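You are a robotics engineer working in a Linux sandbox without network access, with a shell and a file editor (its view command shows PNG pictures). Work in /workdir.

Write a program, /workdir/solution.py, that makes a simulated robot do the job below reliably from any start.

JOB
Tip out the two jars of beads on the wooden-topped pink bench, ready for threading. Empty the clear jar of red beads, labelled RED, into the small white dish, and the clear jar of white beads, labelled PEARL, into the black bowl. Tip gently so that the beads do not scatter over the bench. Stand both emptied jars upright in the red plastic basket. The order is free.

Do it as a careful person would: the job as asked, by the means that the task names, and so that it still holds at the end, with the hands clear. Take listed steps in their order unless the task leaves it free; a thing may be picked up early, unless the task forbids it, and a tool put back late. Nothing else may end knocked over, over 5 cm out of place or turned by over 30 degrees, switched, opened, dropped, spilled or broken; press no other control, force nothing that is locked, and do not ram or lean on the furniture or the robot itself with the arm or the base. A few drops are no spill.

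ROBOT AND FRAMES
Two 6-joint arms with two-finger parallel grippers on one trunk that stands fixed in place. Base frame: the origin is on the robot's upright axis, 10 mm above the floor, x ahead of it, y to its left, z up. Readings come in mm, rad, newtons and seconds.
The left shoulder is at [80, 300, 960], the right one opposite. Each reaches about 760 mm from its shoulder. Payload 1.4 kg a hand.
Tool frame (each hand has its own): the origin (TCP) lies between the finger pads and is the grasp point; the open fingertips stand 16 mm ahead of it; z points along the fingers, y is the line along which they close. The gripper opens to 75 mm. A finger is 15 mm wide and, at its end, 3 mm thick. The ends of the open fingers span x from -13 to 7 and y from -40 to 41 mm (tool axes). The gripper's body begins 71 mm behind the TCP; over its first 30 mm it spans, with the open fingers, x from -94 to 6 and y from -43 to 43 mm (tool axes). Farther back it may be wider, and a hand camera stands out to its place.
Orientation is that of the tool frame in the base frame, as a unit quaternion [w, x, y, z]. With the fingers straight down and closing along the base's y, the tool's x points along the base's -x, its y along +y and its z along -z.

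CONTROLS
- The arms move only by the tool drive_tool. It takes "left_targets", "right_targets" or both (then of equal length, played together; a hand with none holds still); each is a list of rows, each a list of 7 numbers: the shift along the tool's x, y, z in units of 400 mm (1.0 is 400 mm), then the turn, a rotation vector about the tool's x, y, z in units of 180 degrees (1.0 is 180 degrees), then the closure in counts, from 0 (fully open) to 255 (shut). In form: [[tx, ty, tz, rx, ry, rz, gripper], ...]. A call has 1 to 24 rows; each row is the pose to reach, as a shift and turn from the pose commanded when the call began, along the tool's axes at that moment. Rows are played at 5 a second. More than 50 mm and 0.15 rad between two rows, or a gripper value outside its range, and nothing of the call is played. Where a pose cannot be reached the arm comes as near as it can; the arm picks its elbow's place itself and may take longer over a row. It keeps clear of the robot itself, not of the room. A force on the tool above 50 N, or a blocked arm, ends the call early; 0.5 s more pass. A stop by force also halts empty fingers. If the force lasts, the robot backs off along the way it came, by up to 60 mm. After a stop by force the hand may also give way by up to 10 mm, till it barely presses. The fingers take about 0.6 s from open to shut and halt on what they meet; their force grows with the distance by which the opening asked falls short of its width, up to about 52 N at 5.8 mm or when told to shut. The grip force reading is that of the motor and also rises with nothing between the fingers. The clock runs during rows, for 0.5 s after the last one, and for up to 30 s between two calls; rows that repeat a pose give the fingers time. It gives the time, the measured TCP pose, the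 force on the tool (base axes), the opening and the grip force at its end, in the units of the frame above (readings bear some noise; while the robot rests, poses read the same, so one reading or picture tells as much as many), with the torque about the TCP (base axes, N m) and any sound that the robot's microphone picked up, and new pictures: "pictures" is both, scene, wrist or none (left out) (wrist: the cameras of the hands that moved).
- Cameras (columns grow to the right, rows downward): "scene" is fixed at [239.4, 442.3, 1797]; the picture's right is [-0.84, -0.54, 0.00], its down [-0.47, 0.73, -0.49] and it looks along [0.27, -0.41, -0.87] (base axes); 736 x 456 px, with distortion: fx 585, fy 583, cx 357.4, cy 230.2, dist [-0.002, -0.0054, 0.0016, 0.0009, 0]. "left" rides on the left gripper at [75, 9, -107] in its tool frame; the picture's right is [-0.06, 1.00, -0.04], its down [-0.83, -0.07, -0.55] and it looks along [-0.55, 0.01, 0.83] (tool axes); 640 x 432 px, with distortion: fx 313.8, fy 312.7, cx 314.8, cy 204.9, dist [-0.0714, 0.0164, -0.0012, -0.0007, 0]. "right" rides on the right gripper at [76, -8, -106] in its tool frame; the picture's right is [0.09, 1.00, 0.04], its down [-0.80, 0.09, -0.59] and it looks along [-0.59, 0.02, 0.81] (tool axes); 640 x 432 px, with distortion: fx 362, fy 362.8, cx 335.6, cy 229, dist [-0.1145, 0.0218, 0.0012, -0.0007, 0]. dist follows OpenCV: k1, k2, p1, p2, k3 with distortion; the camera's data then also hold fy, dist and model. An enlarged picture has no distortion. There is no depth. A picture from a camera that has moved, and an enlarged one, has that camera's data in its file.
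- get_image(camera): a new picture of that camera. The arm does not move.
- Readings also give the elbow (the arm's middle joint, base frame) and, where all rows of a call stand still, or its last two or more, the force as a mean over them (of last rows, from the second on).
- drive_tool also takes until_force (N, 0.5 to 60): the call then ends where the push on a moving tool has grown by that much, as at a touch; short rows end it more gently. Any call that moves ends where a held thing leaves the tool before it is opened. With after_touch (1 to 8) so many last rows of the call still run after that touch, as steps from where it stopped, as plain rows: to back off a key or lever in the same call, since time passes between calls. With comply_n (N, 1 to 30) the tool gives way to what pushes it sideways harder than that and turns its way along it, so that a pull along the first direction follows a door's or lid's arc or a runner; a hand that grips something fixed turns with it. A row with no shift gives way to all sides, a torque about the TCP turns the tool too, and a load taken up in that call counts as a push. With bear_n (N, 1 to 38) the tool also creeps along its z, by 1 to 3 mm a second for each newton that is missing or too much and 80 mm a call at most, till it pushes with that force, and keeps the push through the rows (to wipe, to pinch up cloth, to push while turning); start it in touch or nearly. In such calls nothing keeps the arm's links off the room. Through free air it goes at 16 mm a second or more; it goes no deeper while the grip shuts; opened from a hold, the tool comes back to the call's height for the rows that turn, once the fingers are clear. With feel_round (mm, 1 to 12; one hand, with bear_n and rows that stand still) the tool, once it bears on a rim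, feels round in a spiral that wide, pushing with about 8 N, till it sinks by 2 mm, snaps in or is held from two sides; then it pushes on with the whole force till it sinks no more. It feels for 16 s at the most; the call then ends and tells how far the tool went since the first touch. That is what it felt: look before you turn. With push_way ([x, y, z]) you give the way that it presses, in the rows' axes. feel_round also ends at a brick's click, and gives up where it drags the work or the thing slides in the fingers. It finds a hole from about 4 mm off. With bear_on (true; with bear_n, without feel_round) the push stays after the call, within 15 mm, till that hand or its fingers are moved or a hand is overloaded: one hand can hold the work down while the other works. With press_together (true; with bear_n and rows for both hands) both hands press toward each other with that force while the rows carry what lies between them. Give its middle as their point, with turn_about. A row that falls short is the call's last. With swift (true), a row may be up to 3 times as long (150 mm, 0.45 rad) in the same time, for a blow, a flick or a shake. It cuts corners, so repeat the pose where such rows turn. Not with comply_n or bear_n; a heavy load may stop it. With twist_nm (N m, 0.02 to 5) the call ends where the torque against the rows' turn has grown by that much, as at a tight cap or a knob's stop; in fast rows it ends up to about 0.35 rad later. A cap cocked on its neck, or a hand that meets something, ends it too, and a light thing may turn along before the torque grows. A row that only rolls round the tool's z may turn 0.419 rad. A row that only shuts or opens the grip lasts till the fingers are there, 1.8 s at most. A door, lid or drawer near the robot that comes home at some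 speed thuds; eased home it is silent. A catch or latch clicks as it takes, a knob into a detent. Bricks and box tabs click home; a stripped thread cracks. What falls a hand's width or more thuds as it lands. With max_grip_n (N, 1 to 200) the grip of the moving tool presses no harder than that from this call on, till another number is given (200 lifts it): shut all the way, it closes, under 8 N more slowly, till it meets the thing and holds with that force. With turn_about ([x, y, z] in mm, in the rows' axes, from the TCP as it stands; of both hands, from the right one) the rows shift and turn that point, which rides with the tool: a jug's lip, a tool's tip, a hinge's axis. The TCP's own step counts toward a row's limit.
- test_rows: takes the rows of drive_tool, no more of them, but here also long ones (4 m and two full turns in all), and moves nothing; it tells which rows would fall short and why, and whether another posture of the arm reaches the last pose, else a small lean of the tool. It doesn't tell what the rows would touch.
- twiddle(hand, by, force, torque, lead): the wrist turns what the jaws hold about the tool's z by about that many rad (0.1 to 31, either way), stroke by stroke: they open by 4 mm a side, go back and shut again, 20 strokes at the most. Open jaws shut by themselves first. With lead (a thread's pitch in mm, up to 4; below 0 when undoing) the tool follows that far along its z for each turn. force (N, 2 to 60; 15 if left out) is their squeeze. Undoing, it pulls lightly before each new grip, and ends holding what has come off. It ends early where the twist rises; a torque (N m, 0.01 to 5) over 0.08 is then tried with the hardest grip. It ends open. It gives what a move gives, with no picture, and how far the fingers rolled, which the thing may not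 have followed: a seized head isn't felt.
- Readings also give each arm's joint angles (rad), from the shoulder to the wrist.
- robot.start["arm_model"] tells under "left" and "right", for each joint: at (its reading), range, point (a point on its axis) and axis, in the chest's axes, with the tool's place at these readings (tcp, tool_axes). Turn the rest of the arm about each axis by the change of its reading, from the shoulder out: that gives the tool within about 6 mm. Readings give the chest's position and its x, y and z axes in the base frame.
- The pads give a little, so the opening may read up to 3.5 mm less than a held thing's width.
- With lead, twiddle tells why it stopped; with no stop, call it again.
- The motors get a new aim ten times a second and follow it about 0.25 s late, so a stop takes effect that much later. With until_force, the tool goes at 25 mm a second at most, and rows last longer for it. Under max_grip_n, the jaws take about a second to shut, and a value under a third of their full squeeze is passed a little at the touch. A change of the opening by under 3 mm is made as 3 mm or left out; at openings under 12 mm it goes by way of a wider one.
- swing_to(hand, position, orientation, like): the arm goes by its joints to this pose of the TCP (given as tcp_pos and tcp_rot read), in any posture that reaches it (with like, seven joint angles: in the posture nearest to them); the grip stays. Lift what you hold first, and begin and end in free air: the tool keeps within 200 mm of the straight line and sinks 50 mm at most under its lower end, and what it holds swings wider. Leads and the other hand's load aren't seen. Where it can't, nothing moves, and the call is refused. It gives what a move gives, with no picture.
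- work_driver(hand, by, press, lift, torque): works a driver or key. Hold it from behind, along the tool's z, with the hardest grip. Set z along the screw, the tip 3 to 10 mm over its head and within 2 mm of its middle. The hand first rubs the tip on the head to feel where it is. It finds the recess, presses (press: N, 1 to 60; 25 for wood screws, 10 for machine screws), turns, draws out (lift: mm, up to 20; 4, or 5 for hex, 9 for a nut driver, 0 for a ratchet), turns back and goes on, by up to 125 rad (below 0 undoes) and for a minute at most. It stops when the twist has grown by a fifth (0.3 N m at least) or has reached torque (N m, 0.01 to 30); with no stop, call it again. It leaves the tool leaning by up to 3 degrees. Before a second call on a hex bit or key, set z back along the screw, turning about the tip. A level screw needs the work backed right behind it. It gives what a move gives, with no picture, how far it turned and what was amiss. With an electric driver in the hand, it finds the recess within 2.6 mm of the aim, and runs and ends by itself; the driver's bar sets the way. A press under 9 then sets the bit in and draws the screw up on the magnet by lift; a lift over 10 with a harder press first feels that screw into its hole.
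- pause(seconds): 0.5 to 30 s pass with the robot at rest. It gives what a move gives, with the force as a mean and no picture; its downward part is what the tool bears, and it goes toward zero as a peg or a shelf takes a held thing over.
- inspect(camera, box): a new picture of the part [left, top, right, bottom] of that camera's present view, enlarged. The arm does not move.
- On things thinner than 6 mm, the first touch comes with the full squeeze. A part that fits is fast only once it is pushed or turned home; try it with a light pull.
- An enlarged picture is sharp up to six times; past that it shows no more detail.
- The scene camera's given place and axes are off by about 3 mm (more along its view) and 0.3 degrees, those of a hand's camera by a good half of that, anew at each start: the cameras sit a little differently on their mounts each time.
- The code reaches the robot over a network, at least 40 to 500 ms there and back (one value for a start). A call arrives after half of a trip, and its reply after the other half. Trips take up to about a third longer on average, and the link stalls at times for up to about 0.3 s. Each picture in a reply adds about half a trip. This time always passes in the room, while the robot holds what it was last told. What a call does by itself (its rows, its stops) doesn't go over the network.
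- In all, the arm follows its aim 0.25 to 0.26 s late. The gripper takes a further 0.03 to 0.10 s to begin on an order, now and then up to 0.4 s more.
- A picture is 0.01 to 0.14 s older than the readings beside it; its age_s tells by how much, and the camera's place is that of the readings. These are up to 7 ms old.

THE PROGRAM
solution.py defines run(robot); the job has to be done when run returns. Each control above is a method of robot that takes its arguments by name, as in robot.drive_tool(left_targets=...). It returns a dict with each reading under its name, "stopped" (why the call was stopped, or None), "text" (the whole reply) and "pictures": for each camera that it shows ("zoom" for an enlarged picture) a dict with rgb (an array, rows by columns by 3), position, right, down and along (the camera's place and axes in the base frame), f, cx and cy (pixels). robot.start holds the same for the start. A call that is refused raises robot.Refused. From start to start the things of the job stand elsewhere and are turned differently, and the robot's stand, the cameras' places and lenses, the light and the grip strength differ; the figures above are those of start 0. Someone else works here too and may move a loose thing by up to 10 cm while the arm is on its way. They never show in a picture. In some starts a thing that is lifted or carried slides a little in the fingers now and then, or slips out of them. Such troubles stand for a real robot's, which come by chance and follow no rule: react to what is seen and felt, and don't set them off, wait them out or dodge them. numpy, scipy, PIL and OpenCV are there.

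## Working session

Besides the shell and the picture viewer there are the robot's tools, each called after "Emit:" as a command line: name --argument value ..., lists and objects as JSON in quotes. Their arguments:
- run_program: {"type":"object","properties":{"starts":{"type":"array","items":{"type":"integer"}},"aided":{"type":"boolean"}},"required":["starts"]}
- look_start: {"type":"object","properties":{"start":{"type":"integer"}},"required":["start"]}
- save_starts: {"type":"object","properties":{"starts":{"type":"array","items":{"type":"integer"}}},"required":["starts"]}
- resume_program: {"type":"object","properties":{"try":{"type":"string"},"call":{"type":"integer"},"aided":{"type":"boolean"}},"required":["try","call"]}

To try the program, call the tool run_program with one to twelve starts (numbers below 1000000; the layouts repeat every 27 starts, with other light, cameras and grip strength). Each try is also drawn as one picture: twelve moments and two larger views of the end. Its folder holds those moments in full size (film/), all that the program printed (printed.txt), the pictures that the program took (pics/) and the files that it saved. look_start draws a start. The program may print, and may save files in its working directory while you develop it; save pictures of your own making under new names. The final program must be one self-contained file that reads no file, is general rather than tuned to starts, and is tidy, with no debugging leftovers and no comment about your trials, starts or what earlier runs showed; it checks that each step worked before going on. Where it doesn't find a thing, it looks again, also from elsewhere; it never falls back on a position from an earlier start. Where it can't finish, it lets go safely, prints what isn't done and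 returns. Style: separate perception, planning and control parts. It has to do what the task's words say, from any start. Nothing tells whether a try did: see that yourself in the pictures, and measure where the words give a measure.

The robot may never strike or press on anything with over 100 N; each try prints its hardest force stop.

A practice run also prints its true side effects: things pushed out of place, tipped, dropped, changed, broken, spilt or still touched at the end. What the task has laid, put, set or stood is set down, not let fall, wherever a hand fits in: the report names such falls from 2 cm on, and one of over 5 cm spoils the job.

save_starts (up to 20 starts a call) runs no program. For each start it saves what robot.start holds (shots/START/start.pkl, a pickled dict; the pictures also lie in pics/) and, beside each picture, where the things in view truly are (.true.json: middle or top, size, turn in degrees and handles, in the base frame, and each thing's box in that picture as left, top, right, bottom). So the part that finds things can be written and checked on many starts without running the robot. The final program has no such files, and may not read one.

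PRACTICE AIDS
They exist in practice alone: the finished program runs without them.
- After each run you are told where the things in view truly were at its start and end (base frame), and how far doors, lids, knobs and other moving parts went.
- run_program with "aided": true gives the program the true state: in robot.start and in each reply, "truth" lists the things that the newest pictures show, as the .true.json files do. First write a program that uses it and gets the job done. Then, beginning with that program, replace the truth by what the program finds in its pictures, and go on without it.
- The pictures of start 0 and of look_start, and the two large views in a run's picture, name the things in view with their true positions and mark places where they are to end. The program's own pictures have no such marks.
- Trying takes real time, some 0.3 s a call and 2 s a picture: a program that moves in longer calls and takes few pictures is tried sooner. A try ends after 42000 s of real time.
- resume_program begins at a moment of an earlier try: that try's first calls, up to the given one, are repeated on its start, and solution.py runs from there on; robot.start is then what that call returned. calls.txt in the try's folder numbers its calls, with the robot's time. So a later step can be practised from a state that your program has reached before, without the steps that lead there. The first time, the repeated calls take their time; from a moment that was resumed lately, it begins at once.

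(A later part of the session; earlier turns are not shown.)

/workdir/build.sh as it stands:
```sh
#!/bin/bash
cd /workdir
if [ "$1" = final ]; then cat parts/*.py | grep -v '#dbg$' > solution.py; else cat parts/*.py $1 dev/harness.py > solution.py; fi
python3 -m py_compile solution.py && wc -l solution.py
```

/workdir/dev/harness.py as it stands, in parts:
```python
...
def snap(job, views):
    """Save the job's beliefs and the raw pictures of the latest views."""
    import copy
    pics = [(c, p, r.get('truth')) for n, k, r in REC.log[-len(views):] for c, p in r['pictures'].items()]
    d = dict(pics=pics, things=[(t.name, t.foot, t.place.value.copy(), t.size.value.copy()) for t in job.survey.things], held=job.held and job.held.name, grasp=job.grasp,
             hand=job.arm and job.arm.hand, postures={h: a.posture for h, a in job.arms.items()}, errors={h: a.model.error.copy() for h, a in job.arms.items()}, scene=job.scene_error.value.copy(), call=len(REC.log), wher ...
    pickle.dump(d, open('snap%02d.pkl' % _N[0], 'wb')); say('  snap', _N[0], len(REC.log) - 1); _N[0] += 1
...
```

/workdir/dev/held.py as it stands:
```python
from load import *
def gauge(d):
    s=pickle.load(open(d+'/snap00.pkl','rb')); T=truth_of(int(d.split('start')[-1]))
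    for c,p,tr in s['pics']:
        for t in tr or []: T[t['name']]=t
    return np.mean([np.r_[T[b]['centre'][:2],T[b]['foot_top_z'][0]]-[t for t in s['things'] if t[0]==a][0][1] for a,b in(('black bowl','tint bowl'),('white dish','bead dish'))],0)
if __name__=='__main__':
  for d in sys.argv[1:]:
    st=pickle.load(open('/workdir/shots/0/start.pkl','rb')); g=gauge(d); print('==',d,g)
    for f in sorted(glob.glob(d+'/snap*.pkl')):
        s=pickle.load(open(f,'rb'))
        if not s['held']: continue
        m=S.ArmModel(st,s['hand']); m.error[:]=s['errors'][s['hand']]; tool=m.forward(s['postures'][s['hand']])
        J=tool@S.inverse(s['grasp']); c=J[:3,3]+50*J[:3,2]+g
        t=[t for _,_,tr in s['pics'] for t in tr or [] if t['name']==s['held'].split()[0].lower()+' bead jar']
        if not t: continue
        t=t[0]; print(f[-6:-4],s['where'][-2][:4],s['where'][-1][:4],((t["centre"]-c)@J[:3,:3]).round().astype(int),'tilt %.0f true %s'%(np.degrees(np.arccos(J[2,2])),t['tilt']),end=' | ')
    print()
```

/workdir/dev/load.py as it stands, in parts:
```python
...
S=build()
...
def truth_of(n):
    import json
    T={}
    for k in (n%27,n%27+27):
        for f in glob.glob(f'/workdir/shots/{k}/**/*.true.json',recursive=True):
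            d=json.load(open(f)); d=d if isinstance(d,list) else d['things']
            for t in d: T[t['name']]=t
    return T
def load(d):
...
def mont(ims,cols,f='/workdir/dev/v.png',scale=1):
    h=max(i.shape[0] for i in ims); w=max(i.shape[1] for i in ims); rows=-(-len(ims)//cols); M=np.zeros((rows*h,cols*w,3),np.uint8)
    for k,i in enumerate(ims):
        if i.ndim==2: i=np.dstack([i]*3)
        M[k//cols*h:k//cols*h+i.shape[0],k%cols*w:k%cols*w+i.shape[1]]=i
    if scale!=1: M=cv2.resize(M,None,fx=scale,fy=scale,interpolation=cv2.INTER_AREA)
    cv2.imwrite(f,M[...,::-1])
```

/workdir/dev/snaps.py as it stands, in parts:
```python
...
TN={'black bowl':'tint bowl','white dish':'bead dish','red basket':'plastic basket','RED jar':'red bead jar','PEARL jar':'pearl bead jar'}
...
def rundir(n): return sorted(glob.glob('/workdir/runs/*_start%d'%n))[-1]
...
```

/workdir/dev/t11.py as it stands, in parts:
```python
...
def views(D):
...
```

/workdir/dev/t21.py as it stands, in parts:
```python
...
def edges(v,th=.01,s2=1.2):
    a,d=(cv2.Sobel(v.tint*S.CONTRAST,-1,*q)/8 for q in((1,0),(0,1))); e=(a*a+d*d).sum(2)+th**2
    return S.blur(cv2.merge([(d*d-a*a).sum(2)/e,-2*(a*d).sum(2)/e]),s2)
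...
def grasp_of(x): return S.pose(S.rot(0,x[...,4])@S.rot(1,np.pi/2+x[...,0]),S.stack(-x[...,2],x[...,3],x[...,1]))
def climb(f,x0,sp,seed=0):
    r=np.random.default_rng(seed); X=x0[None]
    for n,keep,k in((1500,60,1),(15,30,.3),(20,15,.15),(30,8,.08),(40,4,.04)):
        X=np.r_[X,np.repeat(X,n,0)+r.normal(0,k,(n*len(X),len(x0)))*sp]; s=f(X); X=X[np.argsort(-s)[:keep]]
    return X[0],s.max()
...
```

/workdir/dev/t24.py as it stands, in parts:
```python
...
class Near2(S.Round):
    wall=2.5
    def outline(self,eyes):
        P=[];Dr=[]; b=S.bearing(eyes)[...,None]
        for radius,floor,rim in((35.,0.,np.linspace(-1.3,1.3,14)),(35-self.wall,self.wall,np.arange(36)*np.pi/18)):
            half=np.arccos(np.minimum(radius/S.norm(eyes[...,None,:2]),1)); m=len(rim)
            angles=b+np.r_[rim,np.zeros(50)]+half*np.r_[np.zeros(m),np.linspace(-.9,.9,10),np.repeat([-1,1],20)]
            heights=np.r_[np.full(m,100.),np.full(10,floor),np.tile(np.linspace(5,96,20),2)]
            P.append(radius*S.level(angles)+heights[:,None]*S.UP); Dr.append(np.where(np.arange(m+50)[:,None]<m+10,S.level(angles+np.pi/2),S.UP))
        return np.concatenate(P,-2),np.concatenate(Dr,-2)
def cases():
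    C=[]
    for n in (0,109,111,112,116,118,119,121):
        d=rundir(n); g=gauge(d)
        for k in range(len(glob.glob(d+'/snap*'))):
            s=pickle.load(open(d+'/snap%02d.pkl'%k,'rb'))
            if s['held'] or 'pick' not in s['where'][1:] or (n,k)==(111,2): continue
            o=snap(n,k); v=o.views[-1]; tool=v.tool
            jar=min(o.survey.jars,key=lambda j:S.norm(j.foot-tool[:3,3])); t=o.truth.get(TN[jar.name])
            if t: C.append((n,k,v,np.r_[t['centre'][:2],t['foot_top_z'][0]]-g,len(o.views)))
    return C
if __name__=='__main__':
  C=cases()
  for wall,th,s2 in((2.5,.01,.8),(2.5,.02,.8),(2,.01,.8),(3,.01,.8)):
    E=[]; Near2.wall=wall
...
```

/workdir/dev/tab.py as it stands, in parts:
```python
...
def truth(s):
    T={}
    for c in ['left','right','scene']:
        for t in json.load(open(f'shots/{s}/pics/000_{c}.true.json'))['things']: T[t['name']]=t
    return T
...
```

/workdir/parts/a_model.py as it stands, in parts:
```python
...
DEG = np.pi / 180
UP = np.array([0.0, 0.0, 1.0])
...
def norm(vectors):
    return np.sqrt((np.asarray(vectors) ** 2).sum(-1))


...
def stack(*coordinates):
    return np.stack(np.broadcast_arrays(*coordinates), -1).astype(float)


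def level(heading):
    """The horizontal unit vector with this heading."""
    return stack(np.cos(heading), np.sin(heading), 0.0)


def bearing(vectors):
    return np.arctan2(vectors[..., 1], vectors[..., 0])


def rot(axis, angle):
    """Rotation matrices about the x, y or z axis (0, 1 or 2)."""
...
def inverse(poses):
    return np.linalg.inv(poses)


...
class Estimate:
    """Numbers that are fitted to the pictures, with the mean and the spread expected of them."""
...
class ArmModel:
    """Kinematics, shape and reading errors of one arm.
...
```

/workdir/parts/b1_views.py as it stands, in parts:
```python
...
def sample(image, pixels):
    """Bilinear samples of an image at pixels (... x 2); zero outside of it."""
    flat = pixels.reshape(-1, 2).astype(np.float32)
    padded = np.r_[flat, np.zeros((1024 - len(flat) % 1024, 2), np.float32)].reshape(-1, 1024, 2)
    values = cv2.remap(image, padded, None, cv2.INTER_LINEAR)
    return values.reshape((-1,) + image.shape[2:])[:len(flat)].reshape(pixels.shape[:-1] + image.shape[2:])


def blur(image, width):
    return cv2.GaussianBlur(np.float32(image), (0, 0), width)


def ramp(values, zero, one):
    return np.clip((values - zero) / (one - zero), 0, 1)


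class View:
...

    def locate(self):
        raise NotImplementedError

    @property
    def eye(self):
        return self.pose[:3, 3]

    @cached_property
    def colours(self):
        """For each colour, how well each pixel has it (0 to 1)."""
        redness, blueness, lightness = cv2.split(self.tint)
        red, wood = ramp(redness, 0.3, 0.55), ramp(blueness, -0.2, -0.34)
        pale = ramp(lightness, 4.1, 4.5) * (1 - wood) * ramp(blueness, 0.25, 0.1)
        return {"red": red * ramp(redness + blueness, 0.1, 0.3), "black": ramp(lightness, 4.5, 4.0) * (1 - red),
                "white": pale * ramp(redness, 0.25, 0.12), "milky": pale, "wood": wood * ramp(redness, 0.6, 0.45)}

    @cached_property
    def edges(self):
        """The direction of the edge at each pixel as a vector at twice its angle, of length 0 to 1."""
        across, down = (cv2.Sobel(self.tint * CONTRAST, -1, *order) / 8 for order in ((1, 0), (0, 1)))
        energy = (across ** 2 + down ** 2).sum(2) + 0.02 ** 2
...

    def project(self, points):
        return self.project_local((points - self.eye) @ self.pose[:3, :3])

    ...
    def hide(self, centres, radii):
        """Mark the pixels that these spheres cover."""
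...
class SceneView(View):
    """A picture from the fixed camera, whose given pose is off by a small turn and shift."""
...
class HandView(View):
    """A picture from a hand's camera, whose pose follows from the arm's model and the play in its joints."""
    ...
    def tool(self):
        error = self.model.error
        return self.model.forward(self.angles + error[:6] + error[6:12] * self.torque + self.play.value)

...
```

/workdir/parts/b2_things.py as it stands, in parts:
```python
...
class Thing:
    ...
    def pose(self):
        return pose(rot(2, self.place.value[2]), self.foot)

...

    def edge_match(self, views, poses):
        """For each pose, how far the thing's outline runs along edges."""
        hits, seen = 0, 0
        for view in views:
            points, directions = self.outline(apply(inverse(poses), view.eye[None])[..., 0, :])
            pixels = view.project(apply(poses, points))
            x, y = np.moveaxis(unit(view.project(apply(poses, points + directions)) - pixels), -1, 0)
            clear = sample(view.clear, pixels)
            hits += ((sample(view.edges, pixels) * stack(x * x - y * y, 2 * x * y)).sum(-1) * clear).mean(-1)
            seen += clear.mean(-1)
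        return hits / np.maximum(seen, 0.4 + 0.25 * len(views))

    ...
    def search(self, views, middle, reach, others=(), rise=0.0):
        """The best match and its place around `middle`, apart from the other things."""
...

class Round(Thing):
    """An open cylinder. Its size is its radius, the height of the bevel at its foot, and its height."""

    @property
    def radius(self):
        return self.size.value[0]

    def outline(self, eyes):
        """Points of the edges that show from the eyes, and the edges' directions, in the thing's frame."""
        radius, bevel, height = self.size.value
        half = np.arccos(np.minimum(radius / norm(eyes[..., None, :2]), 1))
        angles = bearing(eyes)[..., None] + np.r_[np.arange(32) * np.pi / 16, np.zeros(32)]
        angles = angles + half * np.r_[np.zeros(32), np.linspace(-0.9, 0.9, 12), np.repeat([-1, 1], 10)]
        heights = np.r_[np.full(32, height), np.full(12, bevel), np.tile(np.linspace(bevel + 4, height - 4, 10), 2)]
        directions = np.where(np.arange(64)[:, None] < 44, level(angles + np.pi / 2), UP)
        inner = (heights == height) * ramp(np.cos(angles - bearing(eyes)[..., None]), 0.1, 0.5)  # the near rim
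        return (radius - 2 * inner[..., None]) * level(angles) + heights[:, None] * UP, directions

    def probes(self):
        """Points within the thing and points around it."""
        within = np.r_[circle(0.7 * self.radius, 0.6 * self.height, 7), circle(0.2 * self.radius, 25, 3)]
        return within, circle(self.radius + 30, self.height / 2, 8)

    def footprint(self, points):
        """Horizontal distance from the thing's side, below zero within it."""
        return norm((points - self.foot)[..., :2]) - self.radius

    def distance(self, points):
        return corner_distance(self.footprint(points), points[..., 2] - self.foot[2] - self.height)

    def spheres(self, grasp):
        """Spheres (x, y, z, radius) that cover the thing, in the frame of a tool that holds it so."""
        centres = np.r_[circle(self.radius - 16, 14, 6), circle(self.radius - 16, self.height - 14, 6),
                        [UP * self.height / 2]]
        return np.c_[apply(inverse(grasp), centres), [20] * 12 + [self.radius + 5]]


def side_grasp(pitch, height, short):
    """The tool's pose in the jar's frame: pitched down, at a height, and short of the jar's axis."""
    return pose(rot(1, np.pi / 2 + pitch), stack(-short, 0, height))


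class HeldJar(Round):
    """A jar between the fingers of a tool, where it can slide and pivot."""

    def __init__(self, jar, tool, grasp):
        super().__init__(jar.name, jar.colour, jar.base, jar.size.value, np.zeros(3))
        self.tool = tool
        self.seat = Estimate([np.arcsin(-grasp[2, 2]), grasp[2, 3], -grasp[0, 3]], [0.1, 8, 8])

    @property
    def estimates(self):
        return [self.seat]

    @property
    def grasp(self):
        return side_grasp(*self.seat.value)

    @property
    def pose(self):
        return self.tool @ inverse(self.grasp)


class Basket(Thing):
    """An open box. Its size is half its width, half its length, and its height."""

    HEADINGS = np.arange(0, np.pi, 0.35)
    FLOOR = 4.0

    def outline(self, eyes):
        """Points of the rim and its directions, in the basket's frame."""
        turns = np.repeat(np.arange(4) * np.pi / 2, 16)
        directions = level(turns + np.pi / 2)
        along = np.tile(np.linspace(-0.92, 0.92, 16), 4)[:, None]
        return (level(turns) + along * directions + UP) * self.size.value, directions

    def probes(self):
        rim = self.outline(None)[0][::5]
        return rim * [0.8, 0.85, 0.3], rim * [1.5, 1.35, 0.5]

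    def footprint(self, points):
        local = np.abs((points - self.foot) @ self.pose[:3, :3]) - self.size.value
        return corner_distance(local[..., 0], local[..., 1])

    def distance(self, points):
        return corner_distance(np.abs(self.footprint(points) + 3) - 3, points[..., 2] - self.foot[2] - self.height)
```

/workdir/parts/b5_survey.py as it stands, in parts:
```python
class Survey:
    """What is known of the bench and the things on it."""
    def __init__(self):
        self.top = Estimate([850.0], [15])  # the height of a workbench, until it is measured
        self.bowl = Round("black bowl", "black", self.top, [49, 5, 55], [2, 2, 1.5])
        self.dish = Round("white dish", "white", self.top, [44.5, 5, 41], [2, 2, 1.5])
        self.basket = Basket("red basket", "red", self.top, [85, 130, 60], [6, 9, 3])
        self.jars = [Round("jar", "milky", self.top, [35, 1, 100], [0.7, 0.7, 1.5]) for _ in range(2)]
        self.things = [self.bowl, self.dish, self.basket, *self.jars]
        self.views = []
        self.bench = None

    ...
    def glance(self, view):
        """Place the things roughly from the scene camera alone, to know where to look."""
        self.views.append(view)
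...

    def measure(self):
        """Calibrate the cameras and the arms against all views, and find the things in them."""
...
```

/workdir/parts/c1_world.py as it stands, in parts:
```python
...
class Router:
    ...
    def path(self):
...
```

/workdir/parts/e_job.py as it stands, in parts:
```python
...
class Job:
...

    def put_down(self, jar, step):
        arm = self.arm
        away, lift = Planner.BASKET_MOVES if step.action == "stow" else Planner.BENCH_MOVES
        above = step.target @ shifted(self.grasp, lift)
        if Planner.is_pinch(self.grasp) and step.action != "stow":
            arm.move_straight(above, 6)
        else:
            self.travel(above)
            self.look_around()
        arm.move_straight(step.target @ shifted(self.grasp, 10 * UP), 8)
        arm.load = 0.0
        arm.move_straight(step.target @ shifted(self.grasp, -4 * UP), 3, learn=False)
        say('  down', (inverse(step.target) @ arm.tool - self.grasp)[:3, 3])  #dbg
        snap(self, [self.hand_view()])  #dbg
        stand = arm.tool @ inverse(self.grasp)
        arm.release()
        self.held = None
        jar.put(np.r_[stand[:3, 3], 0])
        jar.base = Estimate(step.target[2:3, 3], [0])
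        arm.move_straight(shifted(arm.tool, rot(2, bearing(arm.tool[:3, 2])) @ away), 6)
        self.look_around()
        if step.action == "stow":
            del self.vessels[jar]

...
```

```bash
cd /workdir/dev && cat > t25.py <<'E'
from t24 import *
def hcases(ns=(0,109,111,112,116,118,119,121)):
    for n in ns:
        d=rundir(n); g=gauge(d)
        for k in range(len(glob.glob(d+'/snap*'))):
            s=pickle.load(open(d+'/snap%02d.pkl'%k,'rb'))
            if not s['held'] or (n,k) in((111,14),(111,15)) or s['where'][-1]=='put_down': continue
            o=snap(n,k); t=o.truth.get(TN[o.held.name])
            if t: yield n,k,o.views[-1],o.grasp,t['centre']-g,t['tilt']
def mk(th,s2,sub,s3=4):
    def f(v):
        E=edges(v,th,s2); return E-sub*S.blur(E,s3)
    return f
V={'a':mk(.01,.8,0),'b':mk(.01,.8,.7),'c':mk(.02,.8,.7),'d':mk(.015,.8,.8,7)}
if __name__=='__main__':
  R={k:[] for k in V}; ids=[]
  for n,k,v,G,c,tilt in hcases():
    ids.append((n,k)); tool=v.tool; x0=np.array([np.arcsin(-G[2,2]),G[2,3],-G[0,3],0,0]); sp=np.array([6*D,7,7,1.2,.7*D]); J=Near2('j','milky',None,[34,1,100],[0,0,0])
    for name,f in V.items():
        v.edges=f(v); x,s=climb(lambda X:J.edge_match([v],tool@S.inverse(grasp_of(X)))-.003*(((X-x0)/sp)**2).sum(1),x0,sp)
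        P=tool@S.inverse(grasp_of(x)); R[name].append(np.r_[(c-P[:3,3]-50*P[:3,2])@P[:3,:3],tilt-np.arccos(P[2,2])/D,s])
  for name in V:
    E=np.array(R[name]); m=np.median(E,0); bad=np.flatnonzero((abs(E-m)[:,[0,2,3]]>[9,9,6]).any(1))
    print(name,len(E),m,E.std(0),len(bad),[('%d:%d'%ids[i],*E[i,[0,2,3]].round().astype(int).tolist(),round(float(E[i,4]),2)) for i in bad])
E
time python3 t25.py
```

```text
a 143 [-3.93 -0.01 -1.07 -0.53  0.57] [2.87 2.32 4.67 4.25 0.08] 40 [('0:8', -2, -4, 7, 0.54), ('0:16', -7, -1, -7, 0.56), ('0:17', -5, -1, 8, 0.52), ('109:3', -2, -1, -7, 0.56), ('109:5', 0, -2, 9, 0.62), ('109:7', 1, 1, 6, 0.59), ('109:17', 2, -9, -9, 0.57), ('109:32', 1, -3, 6, 0.55), ('111:4', -8, 1, -8, 0.51), ('111:5', -5, -23, 1, 0.47), ('111:11', -8, -15, 1, 0.45), ('111:12', -4, -20, 0, 0.4), ('111:27', -9, -15, -7, 0.5), ('112:6', -5, -4, 7, 0.55), ('112:21', -4, -4, 6, 0.6), ('116:5', -4, -7, 9, 0.63), ('116:6', -4, -6, 6, 0.66), ('116:7', -3, -5, 6, 0.63), ('116:10', -4, -5, -7, 0.46), ('116:17', -3, 2, 6, 0.64), ('116:19', -4, 0, 6, 0.69), ('116:20', -5, -4, 6, 0.61), ('116:22', -7, -2, -8, 0.57), ('118:10', -1, 2, -7, 0.57), ('118:12', -5, -5, 6, 0.57), ('118:13', -2, -3, 6, 0.66), ('118:30', -10, 2, 6, 0.59), ('118:31', -9, 2, 7, 0.62), ('119:3', -3, 9, -5, 0.49), ('119:4', -3, 8, 5, 0.53), ('119:6', -7, -1, 8, 0.61), ('119:7', -8, -4, 6, 0.64), ('119:9', -5, 9, 2, 0.53), ('119:22', 1, 2, -8, 0.58), ('119:24', -6, 1, 6, 0.57), ('119:25', -8, -2, 6, 0.6), ('119:26', -7, -5, 7, 0.63), ('119:27', -6, -1, 7, 0.56), ('121:16', -3, 9, -2, 0.63), ('121:17', -3, 8, -2, 0.63)]
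b 143 [-3.39 -0.03 -0.46  0.04  0.29] [3.45 2.24 4.57 4.47 0.04] 41 [('0:16', -7, -1, -7, 0.28), ('0:19', -2, -2, 8, 0.33), ('109:3', -2, -1, -7, 0.26), ('109:5', 0, -3, 8, 0.29), ('109:7', 0, 0, 11, 0.29), ('109:17', 1, -10, -10, 0.24), ('109:32', 1, -3, 6, 0.25), ('109:36', 16, 4, 1, 0.21), ('111:4', -1, 10, -1, 0.23), ('111:5', -4, -23, 1, 0.25), ('111:11', -10, -15, 2, 0.26), ('111:12', -1, -16, 0, 0.21), ('111:27', -3, -14, -7, 0.24), ('112:4', -3, -1, 7, 0.29), ('112:6', -5, -4, 9, 0.3), ('112:18', -4, 0, 6, 0.34), ('112:21', -4, -4, 7, 0.32), ('116:3', -3, 1, -7, 0.3), ('116:6', -4, -5, 7, 0.32), ('116:7', -3, -5, 7, 0.31), ('116:8', -4, -7, 10, 0.31), ('116:9', -6, -6, -8, 0.27), ('116:17', -3, 2, 6, 0.33), ('116:22', -6, -2, -8, 0.31), ('118:10', -1, 2, -8, 0.3), ('118:12', -4, -4, 7, 0.3), ('118:13', -2, -3, 6, 0.36), ('118:14', -3, -1, 7, 0.33), ('118:15', -3, -4, 6, 0.31), ('118:17', -4, 0, -7, 0.24), ('118:31', -8, 2, 7, 0.31), ('119:3', -3, 9, -5, 0.3), ('119:4', -2, 0, 7, 0.31), ('119:5', -5, 0, 6, 0.34), ('119:7', -8, -4, 6, 0.34), ('119:10', -3, -1, -6, 0.26), ('119:16', 4, 0, -7, 0.29), ('119:22', 0, 2, -7, 0.28), ('119:25', -8, -2, 6, 0.29), ('119:26', -7, -5, 7, 0.3), ('121:16', -4, 9, -2, 0.33)]
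c 143 [-3.28  0.15 -0.71  0.66  0.26] [3.35 2.29 4.69 4.77 0.04] 47 [('0:8', -2, -4, 7, 0.24), ('0:16', -6, -1, -7, 0.24), ('0:19', -2, -2, 8, 0.32), ('0:20', -4, -3, 9, 0.28), ('109:5', 0, -3, 9, 0.26), ('109:8', 4, 1, 8, 0.23), ('109:17', 3, -9, -7, 0.2), ('109:33', 7, 1, 7, 0.25), ('109:35', 2, -4, 9, 0.22), ('109:36', 6, -2, 5, 0.18), ('111:5', -4, -22, 1, 0.21), ('111:11', -10, -15, 2, 0.23), ('111:12', -1, -20, 0, 0.19), ('111:20', 0, 4, -6, 0.25), ('111:22', -1, -1, 7, 0.27), ('111:23', -3, -3, 8, 0.28), ('111:27', -1, -12, -3, 0.22), ('112:4', -3, -1, 7, 0.26), ('112:6', -5, -4, 7, 0.28), ('112:10', -5, 4, -5, 0.22), ('112:21', -4, -4, 7, 0.31), ('116:3', -3, 1, -7, 0.27), ('116:5', -4, -7, 8, 0.3), ('116:7', -3, -5, 7, 0.29), ('116:8', -2, -7, 8, 0.29), ('116:9', -5, -7, -8, 0.25), ('116:10', -4, -5, -7, 0.22), ('116:20', -5, -3, 7, 0.32), ('116:22', -7, -2, -7, 0.27), ('118:5', -2, 2, -6, 0.26), ('118:10', -1, 0, -9, 0.26), ('118:12', -5, -4, 7, 0.28), ('118:13', -1, -3, 7, 0.34), ('118:32', -8, -1, 9, 0.29), ('118:35', -9, -1, 8, 0.28), ('118:37', -7, -3, -5, 0.18), ('119:3', -3, 9, -5, 0.28), ('119:4', -2, 0, 7, 0.28), ('119:6', -7, -1, 7, 0.32), ('119:7', -8, -4, 8, 0.34), ('119:10', -3, -1, -7, 0.23), ('119:16', 4, 0, -7, 0.25), ('119:22', 0, 2, -6, 0.25), ('119:25', -7, -1, 7, 0.28), ('121:3', 2, 10, -4, 0.21), ('121:16', -4, 9, -2, 0.26), ('121:32', -5, -6, -7, 0.21)]
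d 143 [-3.29  0.04 -0.53  0.15  0.3 ] [3.18 2.34 4.71 5.2  0.04] 57 [('0:8', -2, -4, 8, 0.27), ('0:16', -6, 0, -8, 0.3), ('0:17', -5, 0, 6, 0.28), ('0:19', -2, -1, 8, 0.37), ('0:20', -3, -3, 8, 0.32), ('0:21', -3, 4, 7, 0.31), ('109:3', -2, -1, -8, 0.27), ('109:5', 0, -3, 8, 0.33), ('109:7', 1, 1, 7, 0.32), ('109:8', -1, -3, 10, 0.3), ('109:17', 2, -9, -9, 0.24), ('109:25', -2, -5, -6, 0.28), ('109:33', 3, -1, 9, 0.29), ('109:35', 1, -4, 8, 0.28), ('109:37', -3, -6, -7, 0.26), ('111:5', -9, -23, 4, 0.24), ('111:6', -7, -6, 8, 0.22), ('111:11', -9, -15, 2, 0.26), ('111:12', -5, -16, -6, 0.22), ('111:23', -3, -3, 8, 0.32), ('111:27', -2, -13, -8, 0.27), ('112:4', -3, -1, 7, 0.3), ('112:6', -5, -4, 7, 0.33), ('112:11', 2, -1, -8, 0.24), ('112:21', -4, -4, 6, 0.36), ('116:3', -2, 0, -10, 0.33), ('116:5', -3, -6, 8, 0.35), ('116:7', -3, -5, 6, 0.33), ('116:8', -3, -7, 9, 0.34), ('116:9', -5, -7, -8, 0.29), ('116:10', -4, -5, -7, 0.27), ('116:17', -3, 2, 7, 0.35), ('116:20', -5, -3, 7, 0.37), ('116:22', -7, -2, -8, 0.34), ('118:5', -2, 2, -6, 0.32), ('118:10', -1, 0, -9, 0.31), ('118:12', -4, -4, 7, 0.32), ('118:13', -1, -3, 8, 0.39), ('118:14', -3, -2, 6, 0.35), ('118:15', -3, -4, 7, 0.33), ('118:17', -4, 0, -7, 0.25), ('118:24', -6, 6, -6, 0.27), ('118:29', -3, 6, -7, 0.3), ('118:31', -8, 2, 7, 0.34), ('118:35', -9, -1, 7, 0.31), ('118:36', -9, -4, 6, 0.27), ('119:3', -3, 9, -5, 0.32), ('119:4', -3, 0, 7, 0.32), ('119:5', -5, 8, 7, 0.37), ('119:7', -8, -4, 7, 0.38), ('119:8', -5, 7, 9, 0.33), ('119:10', -3, -1, -7, 0.27), ('119:16', 4, 0, -7, 0.31), ('119:22', 1, 2, -7, 0.31), ('119:26', -6, -5, 7, 0.32), ('119:27', -6, 0, 7, 0.33), ('121:16', -5, 9, -2, 0.32)]
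real	1m30.058s
user	1m24.398s
sys	0m6.300s
```

```bash
cd /workdir/dev && python3 - <<'E'
import re
s=open('t24.py').read()
s=s.replace("wall=2.5\n","wall=2.5; taper=2.; floor=2.5; bevel=0.\n",1).replace("(35.,0.,np","(35.,self.bevel,np").replace("(35-self.wall,self.wall,","(35-self.wall,self.floor,").replace("P.append(radius*S.level(angles)","P.append((radius-self.taper*(1-heights[:,None]/100))*S.level(angles)")
s=s[:s.index("  for wall,th,s2")]+'''  for v in C: v[2].edges=edges(v[2],.015,.8); v[2].edges-=.7*S.blur(v[2].edges,4)
  for wall,taper,floor,bevel in eval(sys.argv[1]):
    E=[]; Near2.wall=wall; Near2.taper=taper; Near2.floor=floor; Near2.bevel=bevel
    for n,k,v,true,nv in C:
        J=Near2('j','milky',None,[34,1,100],[0,0,0]); sp=np.array([7.,7,6])
        x,sc=climb(lambda X:J.edge_match([v],S.pose(np.eye(3),X))-.002*(((X-true)/sp)**2).sum(1),true,sp)
        E.append(np.r_[(x-true)@S.rot(2,S.bearing(v.tool[:3,2])),sc*100,nv])
    E=np.array(E); print(wall,taper,floor,bevel,*[x for a in(2,1) for x in(E[E[:,4]==a,:4].mean(0),E[E[:,4]==a,:3].std(0))])
'''
open('t24.py','w').write(s)
E
python3 t24.py "[(2.5,t,2.5,0) for t in (0,1,2,3,4)]+[(2,2.5,2.5,0),(3,2.5,2.5,0),(2.5,2.5,4,0),(2.5,2.5,4,1.5)]"
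```

```text
2.5 0 2.5 0 [ 1.97 -0.55 -3.82 24.39] [2.66 2.61 3.21] [ 0.9  -0.66 -2.9  20.27] [5.65 2.84 4.13]
2.5 1 2.5 0 [ 0.6  -0.51 -3.99 26.35] [2.3  2.49 3.17] [-1.15 -0.03 -3.18 22.32] [4.48 2.84 4.12]
2.5 2 2.5 0 [-1.4  -0.38 -4.44 27.91] [2.33 2.5  3.17] [-2.78 -0.04 -4.53 25.51] [4.35 3.16 4.67]
2.5 3 2.5 0 [-3.63 -0.39 -5.05 29.07] [2.28 2.55 3.05] [-4.61 -0.17 -5.48 27.39] [4.1  3.21 4.63]
2.5 4 2.5 0 [-6.45 -0.32 -5.6  29.11] [2.07 2.48 3.14] [-5.72 -0.26 -5.71 27.63] [4.04 3.18 3.98]
2 2.5 2.5 0 [-3.27 -0.17 -4.96 28.77] [2.3  2.45 3.03] [-3.6   0.09 -4.99 25.89] [4.13 3.09 4.33]
3 2.5 2.5 0 [-2.34 -0.49 -4.67 28.43] [2.1  2.76 3.43] [-3.77 -0.03 -4.68 25.61] [3.84 3.12 4.79]
2.5 2.5 4 0 [-2.51 -0.35 -4.74 29.01] [1.87 2.59 3.2 ] [-3.49 -0.08 -5.05 26.88] [3.72 3.08 4.55]
2.5 2.5 4 1.5 [-2.53 -0.37 -4.73 29.05] [1.56 2.61 3.26] [-3.98 -0.06 -5.25 27.  ] [3.86 3.17 4.65]
```

```bash
cd /workdir/dev && sed -i 's/wall=2.5; taper=2.; floor=2.5; bevel=0./wall=2.; taper=3.5; floor=4; bevel=1./; s/(35.,self.bevel/(36.,self.bevel/; s/(35-self.wall/(36-self.wall/' t24.py && python3 t24.py "[(2,3.5,4,1),(1.5,3.5,4,1),(2,4.2,4,1),(2,3.5,5,1),(2,3.5,3,0)]" && time python3 t25.py
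```

```text
2 3.5 4 1 [-0.15 -0.35 -4.41 30.68] [1.47 2.49 3.16] [-1.24 -0.26 -4.15 27.54] [3.88 3.25 4.53]
1.5 3.5 4 1 [-0.85 -0.23 -4.58 31.66] [2.19 2.39 3.28] [-1.24 -0.33 -4.07 28.05] [4.19 3.1  4.38]
2 4.2 4 1 [-1.44 -0.32 -4.65 30.66] [1.67 2.49 3.23] [-2.67 -0.19 -4.69 27.63] [4.07 3.29 4.59]
2 3.5 5 1 [-0.47 -0.33 -4.49 30.67] [1.58 2.48 3.08] [-1.65 -0.18 -4.41 27.4 ] [4.3  3.21 4.42]
2 3.5 3 0 [ 0.18 -0.36 -4.3  30.62] [1.54 2.51 3.24] [-1.13 -0.27 -4.07 27.49] [3.83 3.23 4.76]
a 143 [-1.35 -0.01  0.2  -0.2   0.64] [2.71 2.37 3.67 1.21 0.1 ] 4 [('111:11', -11, -17, -1, 0.42), ('111:27', 0, -11, -8, 0.56), ('116:22', -7, 12, 0, 0.5), ('121:16', -2, 9, -1, 0.62)]
b 143 [-0.95 -0.    0.24 -0.17  0.33] [2.58 2.32 3.76 0.95 0.05] 4 [('111:4', -1, 11, -1, 0.26), ('111:11', -6, -14, -1, 0.22), ('111:12', 0, -16, -2, 0.21), ('121:16', 0, 10, -1, 0.34)]
c 143 [-0.99  0.05  0.2  -0.16  0.29] [2.48 2.32 3.82 1.02 0.05] 5 [('111:11', -6, -14, -2, 0.2), ('111:12', 0, -16, -2, 0.2), ('116:22', -2, -12, 1, 0.22), ('121:16', 1, 10, -1, 0.29), ('121:18', -1, -9, 0, 0.26)]
d 143 [-0.88  0.05  0.41 -0.09  0.36] [2.65 2.37 3.69 0.94 0.06] 4 [('111:4', -1, 11, -1, 0.26), ('111:11', -12, -17, 0, 0.24), ('116:22', -6, 12, 0, 0.27), ('121:16', 1, 10, -1, 0.36)]
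real	1m29.558s
user	1m24.664s
sys	0m6.086s
```

```bash
cd /workdir
cat parts/b4_bench.py; cd dev; cat > t26.py <<'E'
from snaps import *
ims=[]
for n in map(int,sys.argv[1:]):
    d=rundir(n)
    for k in range(len(glob.glob(d+'/snap*'))):
        s=pickle.load(open(d+'/snap%02d.pkl'%k,'rb'))
        if s['where'][-1]=='pour' and w!='pour': im=s['pics'][-1][1]['rgb'][:,90:550].copy(); cv2.putText(im,'%d:%d'%(n,k),(5,20),0,.7,(255,255,0),2); ims.append(im)
        w=s['where'][-1]
mont(ims,5,scale=.68)
E
python3 t26.py 109 111 112 116 118 119 121 120
```

```text
# ------------------------------------------------------- perception: the bench

class BenchEdge(Thing):
    """A stretch of the bench's border, with the wood on the side of its x axis."""

    def __init__(self, views, things, headings, gaps):
        """Find the edge with one of these headings, at one of these distances from the nearest thing."""
        super().__init__("bench edge", "wood", things[0].base, [0, 270, 0], np.zeros(3))
        feet = np.array([thing.foot for thing in things])
        heading, gap = grid(headings, gaps).reshape(-1, 2).T
        offset = (level(heading) @ (feet - feet.mean(0)).T).min(1) - gap
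        places = np.c_[feet.mean(0) + level(heading) * offset[:, None], heading]
        self.score, place = self.best_of(views, places, [6, 6, 0, 0.03 if len(headings) > 1 else 0.002])
        self.put(place)

    def outline(self, eyes):
        return np.linspace(-1, 1, 40)[:, None] * self.size.value, unit(self.size.value)

    def probes(self):
        points = self.outline(None)[0][::3]
        return points + [14, 0, 0], np.r_[points - [14, 0, 0], points[::2] - [90, 0, 0]]

    def depth(self, points):
        return (points - self.foot) @ self.pose[:3, 0]


class Bench:
    """The extent of the bench, and how high it is built up with things other than those of the job."""

    STEP, REACH = 3.0, 840.0  # of the views as laid flat on the bench
    TALLEST = 215.0

    def __init__(self, views, things):
        self.middle = np.mean([thing.foot for thing in things], 0)
        self.height = self.middle[2]
        clearest = BenchEdge(views, things, np.arange(0, 360, 3) * DEG, np.arange(25, 250, 8))
        edges = [BenchEdge(views, things, [clearest.place.value[2] + turn * np.pi / 2], np.arange(25, 300, 3))
                 for turn in range(4)]
        facing = np.argmin([edge.depth(np.zeros(3)) for edge in edges])
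        self.front, self.back = edges[facing], edges[facing - 2]
        end = max(edges[facing - 1], edges[facing - 3], key=lambda edge: edge.score)
        self.ends = [end] if end.score > 0.3 else []
        say('edges', np.array([edges[facing - k].score for k in (0, 2, 1, 3)]), self.front.place.value[2] / DEG, self.front.depth(np.array([0 * UP, self.back.foot])))  #dbg
        self.cells = stack(*np.moveaxis(Room.CELLS, -1, 0), self.height)
        self.clutter = self._carve(self._backgrounds(views, things))
        for thing in things:
            self.clutter[thing.footprint(self.cells) < 10] = 0

    def inset(self, points):
        """How far the points lie within the bench's front edge and ends."""
        return np.min([edge.depth(points) for edge in (self.front, *self.ends)], 0)

    def _backgrounds(self, views, things):
        """Each view, laid flat: where it shows the bare bench or wall, and where it tells anything at all."""
        def haze(image):
            small = cv2.resize(np.float32(image), None, fx=1 / 8, fy=1 / 8, interpolation=cv2.INTER_AREA)
            return cv2.resize(blur(small, 2.5), image.shape[1::-1])

        offsets = np.arange(-self.REACH, self.REACH, self.STEP)
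        plane = self.middle + grid(offsets, offsets, [0])[:, :, 0]
        wall = self.back.depth(plane) < -4
        top = (self.inset(plane) > 4) & (self.back.depth(plane) > 4)
        flats = {}
        for view in views:
            pixels = view.project(plane)
            tint, clear = sample(view.tint, pixels), sample(view.clear, pixels) > 0.99
            covered = {thing: sample(thing.silhouette(view), pixels) > 0 for thing in things}
            clear_of_things = clear & (top | wall) & ~np.any(list(covered.values()), 0)
            wood = top & clear_of_things & (sample(view.colours["wood"], pixels) > 0.5)
            if wood.sum() > 500:
                tint -= np.median(tint[wood], 0)
                bare = (wood & (norm(tint / [0.16, 0.25, 0.9]) < 1)) | (wall & clear_of_things)
                known = np.any([covered[thing] & clear & (sample(view.colours[thing.colour], pixels) > 0.5)
                                for thing in things if thing.colour in ("red", "black")], 0)
                flats[view] = tint, bare, clear_of_things, known
        tints = np.sort([np.where(bare[..., None], tint, np.inf) for tint, bare, _, _ in flats.values()], 0)
        counts = np.isfinite(tints).sum(0)
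        usual = np.where(counts > 2 * top[..., None], np.take_along_axis(tints, counts[None] // 2, 0)[0], 0)
        for view, (tint, _, clear, known) in flats.items():
            change = (tint - usual) * CONTRAST
            alike = clear * ramp(norm(change), 0.35, 0.15)
            for _ in range(2):
                sheen = haze(change * alike[..., None]) / (haze(alike) + 0.05)[..., None]
                alike = clear * ramp(norm(change - sheen), 0.2, 0.1)
            yield view, np.float32(stack(np.maximum(alike, known), clear | known))

    def _carve(self, backgrounds):
        """For each cell, the height up to which nearly all views find something in their way."""
        heights = np.arange(0, self.TALLEST, Room.STEP)
        votes = np.zeros((len(heights),) + self.cells.shape[:2], np.float32)
        for view, background in backgrounds:
            eye = view.eye - self.middle
            vote = background @ np.float32([-4, 1])
            for layer, height in zip(votes, heights[heights < eye[2] - 30]):
                scale = eye[2] / (eye[2] - height)
                corner = eye[:2] + (Room.LOW - view.eye)[:2] * scale + self.REACH
                layer += cv2.warpAffine(vote, np.c_[np.eye(2) * scale * Room.STEP, corner[::-1]] / self.STEP,
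                                        layer.shape[::-1], flags=cv2.WARP_INVERSE_MAP | cv2.INTER_LINEAR)
        tops = heights[np.cumsum(np.clip(votes - 1, -1.5, 10), 0).argmax(0)]
        return ndimage.grey_opening(tops, 2) * (self.inset(self.cells) > -10)
```

View /workdir/dev/v.png

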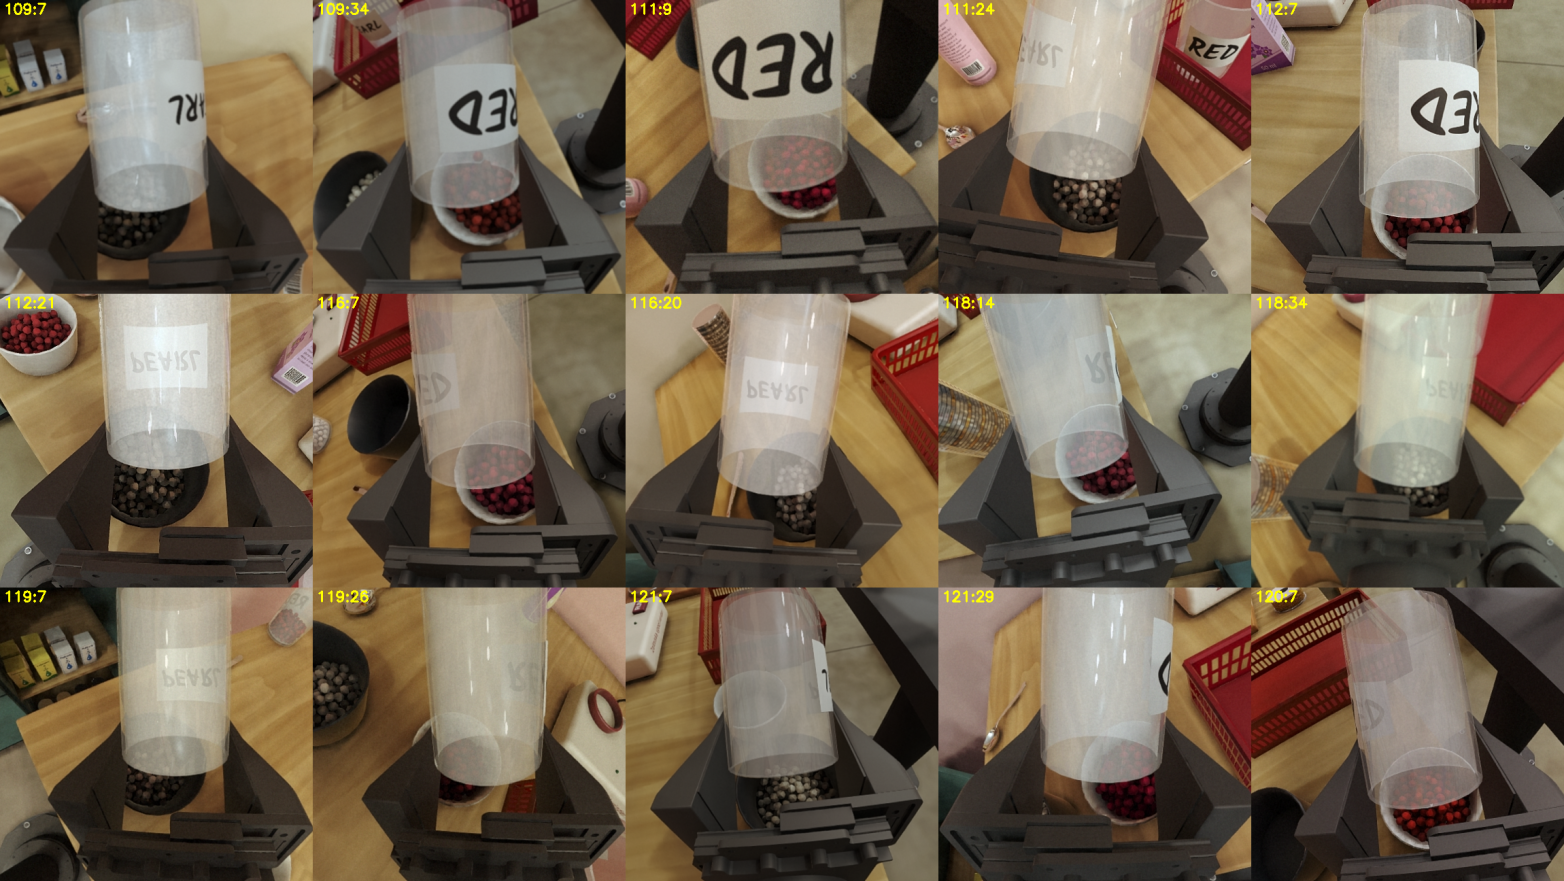

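```bash
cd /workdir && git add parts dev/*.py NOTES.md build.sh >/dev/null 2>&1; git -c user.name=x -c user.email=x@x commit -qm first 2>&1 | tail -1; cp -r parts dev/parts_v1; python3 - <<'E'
s=open('parts/b2_things.py').read()
a=s.index('class Round(Thing):'); b=s.index('    def probes(self):\n        """Points within')
s=s[:a]+'''class Round(Thing):
    """An open cup. Its size is its radius at the rim, how much less that is at the foot, and its height."""

    WALL = 1.8

    @property
    def radius(self):
        return self.size.value[0]

    def _face(self, eyes, rim, insets, floor, sides):
        """Points of one face's edges, and the edges' directions: along the rim, the foot and the two sides.

        `rim` holds angles from the side that faces the eye, and `insets` how far the points lie within the wall.
        """
        radius, taper, height = self.size.value
        heights = np.r_[np.full(len(rim), height), np.full(10, floor), np.tile(np.linspace(6, height - 4, sides), 2)]
        level_radius = radius - taper * (1 - eyes[..., None, 2] / height)
        half = np.arccos(np.minimum(level_radius / norm(eyes[..., None, :2]), 1))
        angles = bearing(eyes)[..., None] + np.r_[rim, np.zeros(10 + 2 * sides)]
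        angles = angles + half * np.r_[0 * rim, np.linspace(-0.9, 0.9, 10), np.repeat([-1, 1], sides)]
        outward = level(angles)
        radii = radius - taper * (1 - heights / height) - insets
        on_side = np.arange(len(heights))[:, None] >= len(rim) + 10
        directions = np.where(on_side, UP + taper / height * outward, level(angles + np.pi / 2))
        return radii[:, None] * outward + heights[:, None] * UP, directions

    def outline(self, eyes):
        """Points of the edges that show from the eyes, and the edges' directions, in the thing's frame."""
        rim = np.arange(32) * np.pi / 16
        return self._face(eyes, rim, self.WALL * np.r_[ramp(np.cos(rim), 0.1, 0.5), np.zeros(30)], 0, 10)

'''+s[b:]
a=s.index('def side_grasp'); b=s.index('class Basket')
s=s[:a]+'''def side_grasp(pitch, height, short):
    """The tool's pose in the jar's frame: pitched down, at a height, and short of the jar's axis."""
    return pose(rot(1, np.pi / 2 + pitch), stack(-short, 0, height))


def grasp_numbers(grasp):
    """The pitch, height and shortfall of a grasp."""
    return np.array([np.arcsin(-grasp[2, 2]), grasp[2, 3], -grasp[0, 3]])


class NearJar(Round):
    """A jar so near to a hand's camera that both faces of its wall show."""

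    def __init__(self, jar, view):
        super().__init__(jar.name, jar.colour, jar.base, jar.size.value, np.zeros(3))
        self.view = view

    def outline(self, eyes):
        outer = self._face(eyes, np.linspace(-1.3, 1.3, 14), 0, 1, 20)
        inner = self._face(eyes, np.arange(36) * np.pi / 18, self.WALL, 4, 20)
        return np.concatenate([outer, inner], -2)

    def _best(self, poses_of, expected, spread):
        """The numbers near the expected ones whose pose fits the picture best, and how well it does."""
        random = np.random.default_rng(0)
        tries = np.zeros((1, len(expected)))
        for copies, jitter, keep in ((2000, 1, 80), (15, 0.3, 30), (20, 0.15, 15), (30, 0.08, 8), (40, 0.04, 1)):
            tries = np.repeat(tries, copies, 0)
            tries += random.normal(0, jitter, tries.shape) * random.uniform(0.2, 1.3, (len(tries), 1))
            scores = self.edge_match([self.view], poses_of(expected + tries * spread), crisp=True)
            best = np.argsort(0.025 * np.log1p(norm(tries) ** 2) - scores)[:keep]
            tries = tries[best]
        return expected + tries[0] * spread, scores[best[0]]

    def standing(self, foot, spread):
        """Where the upright jar stands, and how well that fits."""
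        return self._best(lambda feet: pose(np.eye(3), feet), foot, spread)

    def held(self, grasp):
        """How the jar sits in the fingers, where it can slide and pivot, and how well that fits."""
        def poses_of(seats):
            askew = pose(rot(0, seats[:, 3]), stack(0, seats[:, 4], 0))
            return self.view.tool @ askew @ inverse(side_grasp(*seats[:, :3].T))

        seat, score = self._best(poses_of, np.r_[grasp_numbers(grasp), 0, 0], np.array([6 * DEG, 7, 7, DEG, 2]))
        return side_grasp(*seat[:3]), score


'''+s[b:]
s=s.replace('''    def edge_match(self, views, poses):''','''    def edge_match(self, views, poses, crisp=False):''')
s=s.replace('''            hits += ((sample(view.edges, pixels) * stack(x * x - y * y, 2 * x * y)).sum(-1) * clear).mean(-1)''','''            edges = sample(view.crisp_edges if crisp else view.edges, pixels)
            hits += ((edges * stack(x * x - y * y, 2 * x * y)).sum(-1) * clear).mean(-1)''')
open('parts/b2_things.py','w').write(s)
s=open('parts/b1_views.py').read()
s=s.replace('''    def project(self, points):''','''    @cached_property
    def crisp_edges(self):
        """The edges without the broad ones of shading."""
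        return self.edges - 0.8 * blur(self.edges, 6)

    def project(self, points):''',1)
open('parts/b1_views.py','w').write(s)
s=open('parts/b5_survey.py').read()
s=s.replace('[49, 5, 55], [2, 2, 1.5]','[50, 5, 55], [2, 2, 1.5]').replace('[44.5, 5, 41], [2, 2, 1.5]','[45, 4.5, 40], [2, 2, 1.5]').replace('[35, 1, 100], [0.7, 0.7, 1.5]','[36, 3.6, 100], [0.7, 0.7, 1.5]')
open('parts/b5_survey.py','w').write(s)
E
cat > dev/t27.py <<'E'
from snaps import *
import os
def survey_of(n):
    """Redo the survey of a run from its log."""
    d=rundir(n); f='/workdir/dev/sv_%d.pkl'%n
    if not os.path.exists(f):
        log=pickle.load(open(d+'/log.pkl','rb')); T={}; P=[]
        m=re.search(r'STEP (\d+)',open(d+'/dbg.txt').read()) if os.path.exists(d+'/dbg.txt') else None
        for nm,k,r in log[:int(m.group(1)) if m else None]:
            for t in r.get('truth',[]): T.setdefault(t['name'],t)
            if nm!='start': P+=[(c,p) for c,p in r.get('pictures',{}).items() if c!='zoom']
        pickle.dump((log[0][2],T,P),open(f,'wb'))
    st,T,P=pickle.load(open(f,'rb')); ms={h:S.ArmModel(st,h) for h in S.HANDS}; sv=S.Survey(); err=S.Estimate(np.zeros(6),[.3*S.DEG]*3+[3,3,5])
    v=S.SceneView([p for c,p in P if c=='scene'][0],err)
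    for m in ms.values(): c,r=m.spheres(S.REST,S.NOTHING); v.hide(c,r+6)
    sv.glance(v)
    sv.views+=[S.HandView(p,ms[c],*p['state'][1:4]) for c,p in P if c!='scene' and 'state' in p and abs(p['state'][1]-S.REST).max()>.15]
    sv.measure(); return types.SimpleNamespace(survey=sv,models=ms,truth={**truth_of(n),**T},err=err)
if __name__=='__main__':
    S.say=lambda *a:0; A=[]
    for n in map(int,sys.argv[1:]):
        o=survey_of(n); E=np.array([np.r_[o.truth[TN[t.name]]['centre'][:2],o.truth[TN[t.name]]['foot_top_z'][0]]-t.foot for t in o.survey.things])
        A.append([t.size.value for t in o.survey.things]); print(n,E.mean(0).round(1),S.norm(E-E[:2].mean(0)).round(1),flush=True)
    print(np.mean(A,0),np.std(A,0))
E
cd dev; time python3 t27.py 0 109 111 112 116 118 119 121
```

```text
bash: line 153: git: command not found
0 [ 6.9 -0.6 -0.1] [0.3 0.3 2.1 1.3 1.9]
109 [-9.2 -8.1  9. ] [1.1 1.1 3.4 3.6 3.7]
111 [2.9 1.7 2.8] [0.3 0.3 0.8 1.5 0.7]
112 [-0.2  8.9 -0.7] [0.3 0.3 3.9 0.8 0.9]
116 [2.8 3.6 1.4] [0.3 0.3 4.8 1.8 1.9]
118 [ 3.1 -0.6  3.3] [0.8 0.8 2.3 1.  1.2]
119 [ 1.1  0.8 -0.6] [0.4 0.4 2.4 0.6 1.1]
121 [10.5 -0.8 -2.3] [0.7 0.7 3.  0.4 0.8]
[[ 48.95   5.45  54.92]
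 [ 45.21   5.7   40.25]
 [ 86.49 129.88  58.96]
 [ 35.57   4.08  98.19]
 [ 35.59   3.74  97.41]] [[0.23 0.35 0.28]
 [0.27 0.41 0.5 ]
 [1.57 3.13 1.78]
 [0.15 0.22 0.6 ]
 [0.16 0.16 0.47]]
real	1m13.344s
user	1m37.520s
sys	0m2.311s
```

```bash
cd /workdir/dev && cat > t28.py <<'E'
from t27 import *
S.say=lambda *a:0; S.Bench=lambda *a:None
old=S.Round.outline
for near,far,floor,side in eval(sys.argv[1]):
    def outline(self,eyes):
        if self.colour!='milky': return old(self,eyes)
        rim=np.arange(32)*np.pi/16; w=S.ramp(np.cos(rim),.1,.5)
        return self._face(eyes,rim,np.r_[w*near+(1-w)*far,np.full(30,side)],floor,10)
    S.Round.outline=outline; A=[];B=[]
    for n in (0,109,116,118):
        o=survey_of(n); E=np.array([np.r_[o.truth[TN[t.name]]['centre'][:2],o.truth[TN[t.name]]['foot_top_z'][0]]-t.foot for t in o.survey.things])
        A+=[t.size.value for t in o.survey.jars]; B+=list((E-E[:2].mean(0))[3:])
    print(near,far,floor,side,np.mean(A,0),np.std(A,0),np.mean(B,0),np.std(B,0),flush=True)
E
python3 t28.py "[(1.8,1.8,0,1.8),(.9,.9,0,.9),(0,1.8,0,0),(1.8,1.8,4,1.8)]"
```

```text
1.8 1.8 0 1.8 [37.13  3.64 97.82] [0.24 0.42 0.45] [-0.55  0.29  0.  ] [1.42 1.49 0.  ]
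0.9 0.9 0 0.9 [36.44  3.84 97.74] [0.22 0.39 0.46] [-0.76  0.23  0.  ] [1.45 1.47 0.  ]
0 1.8 0 0 [35.99  4.24 98.63] [0.24 0.4  0.49] [-0.9   0.25  0.  ] [1.5  1.58 0.  ]
1.8 1.8 4 1.8 [37.1   3.45 99.86] [0.23 0.31 0.5 ] [0.64 0.31 0.  ] [1.33 1.36 0.  ]
```

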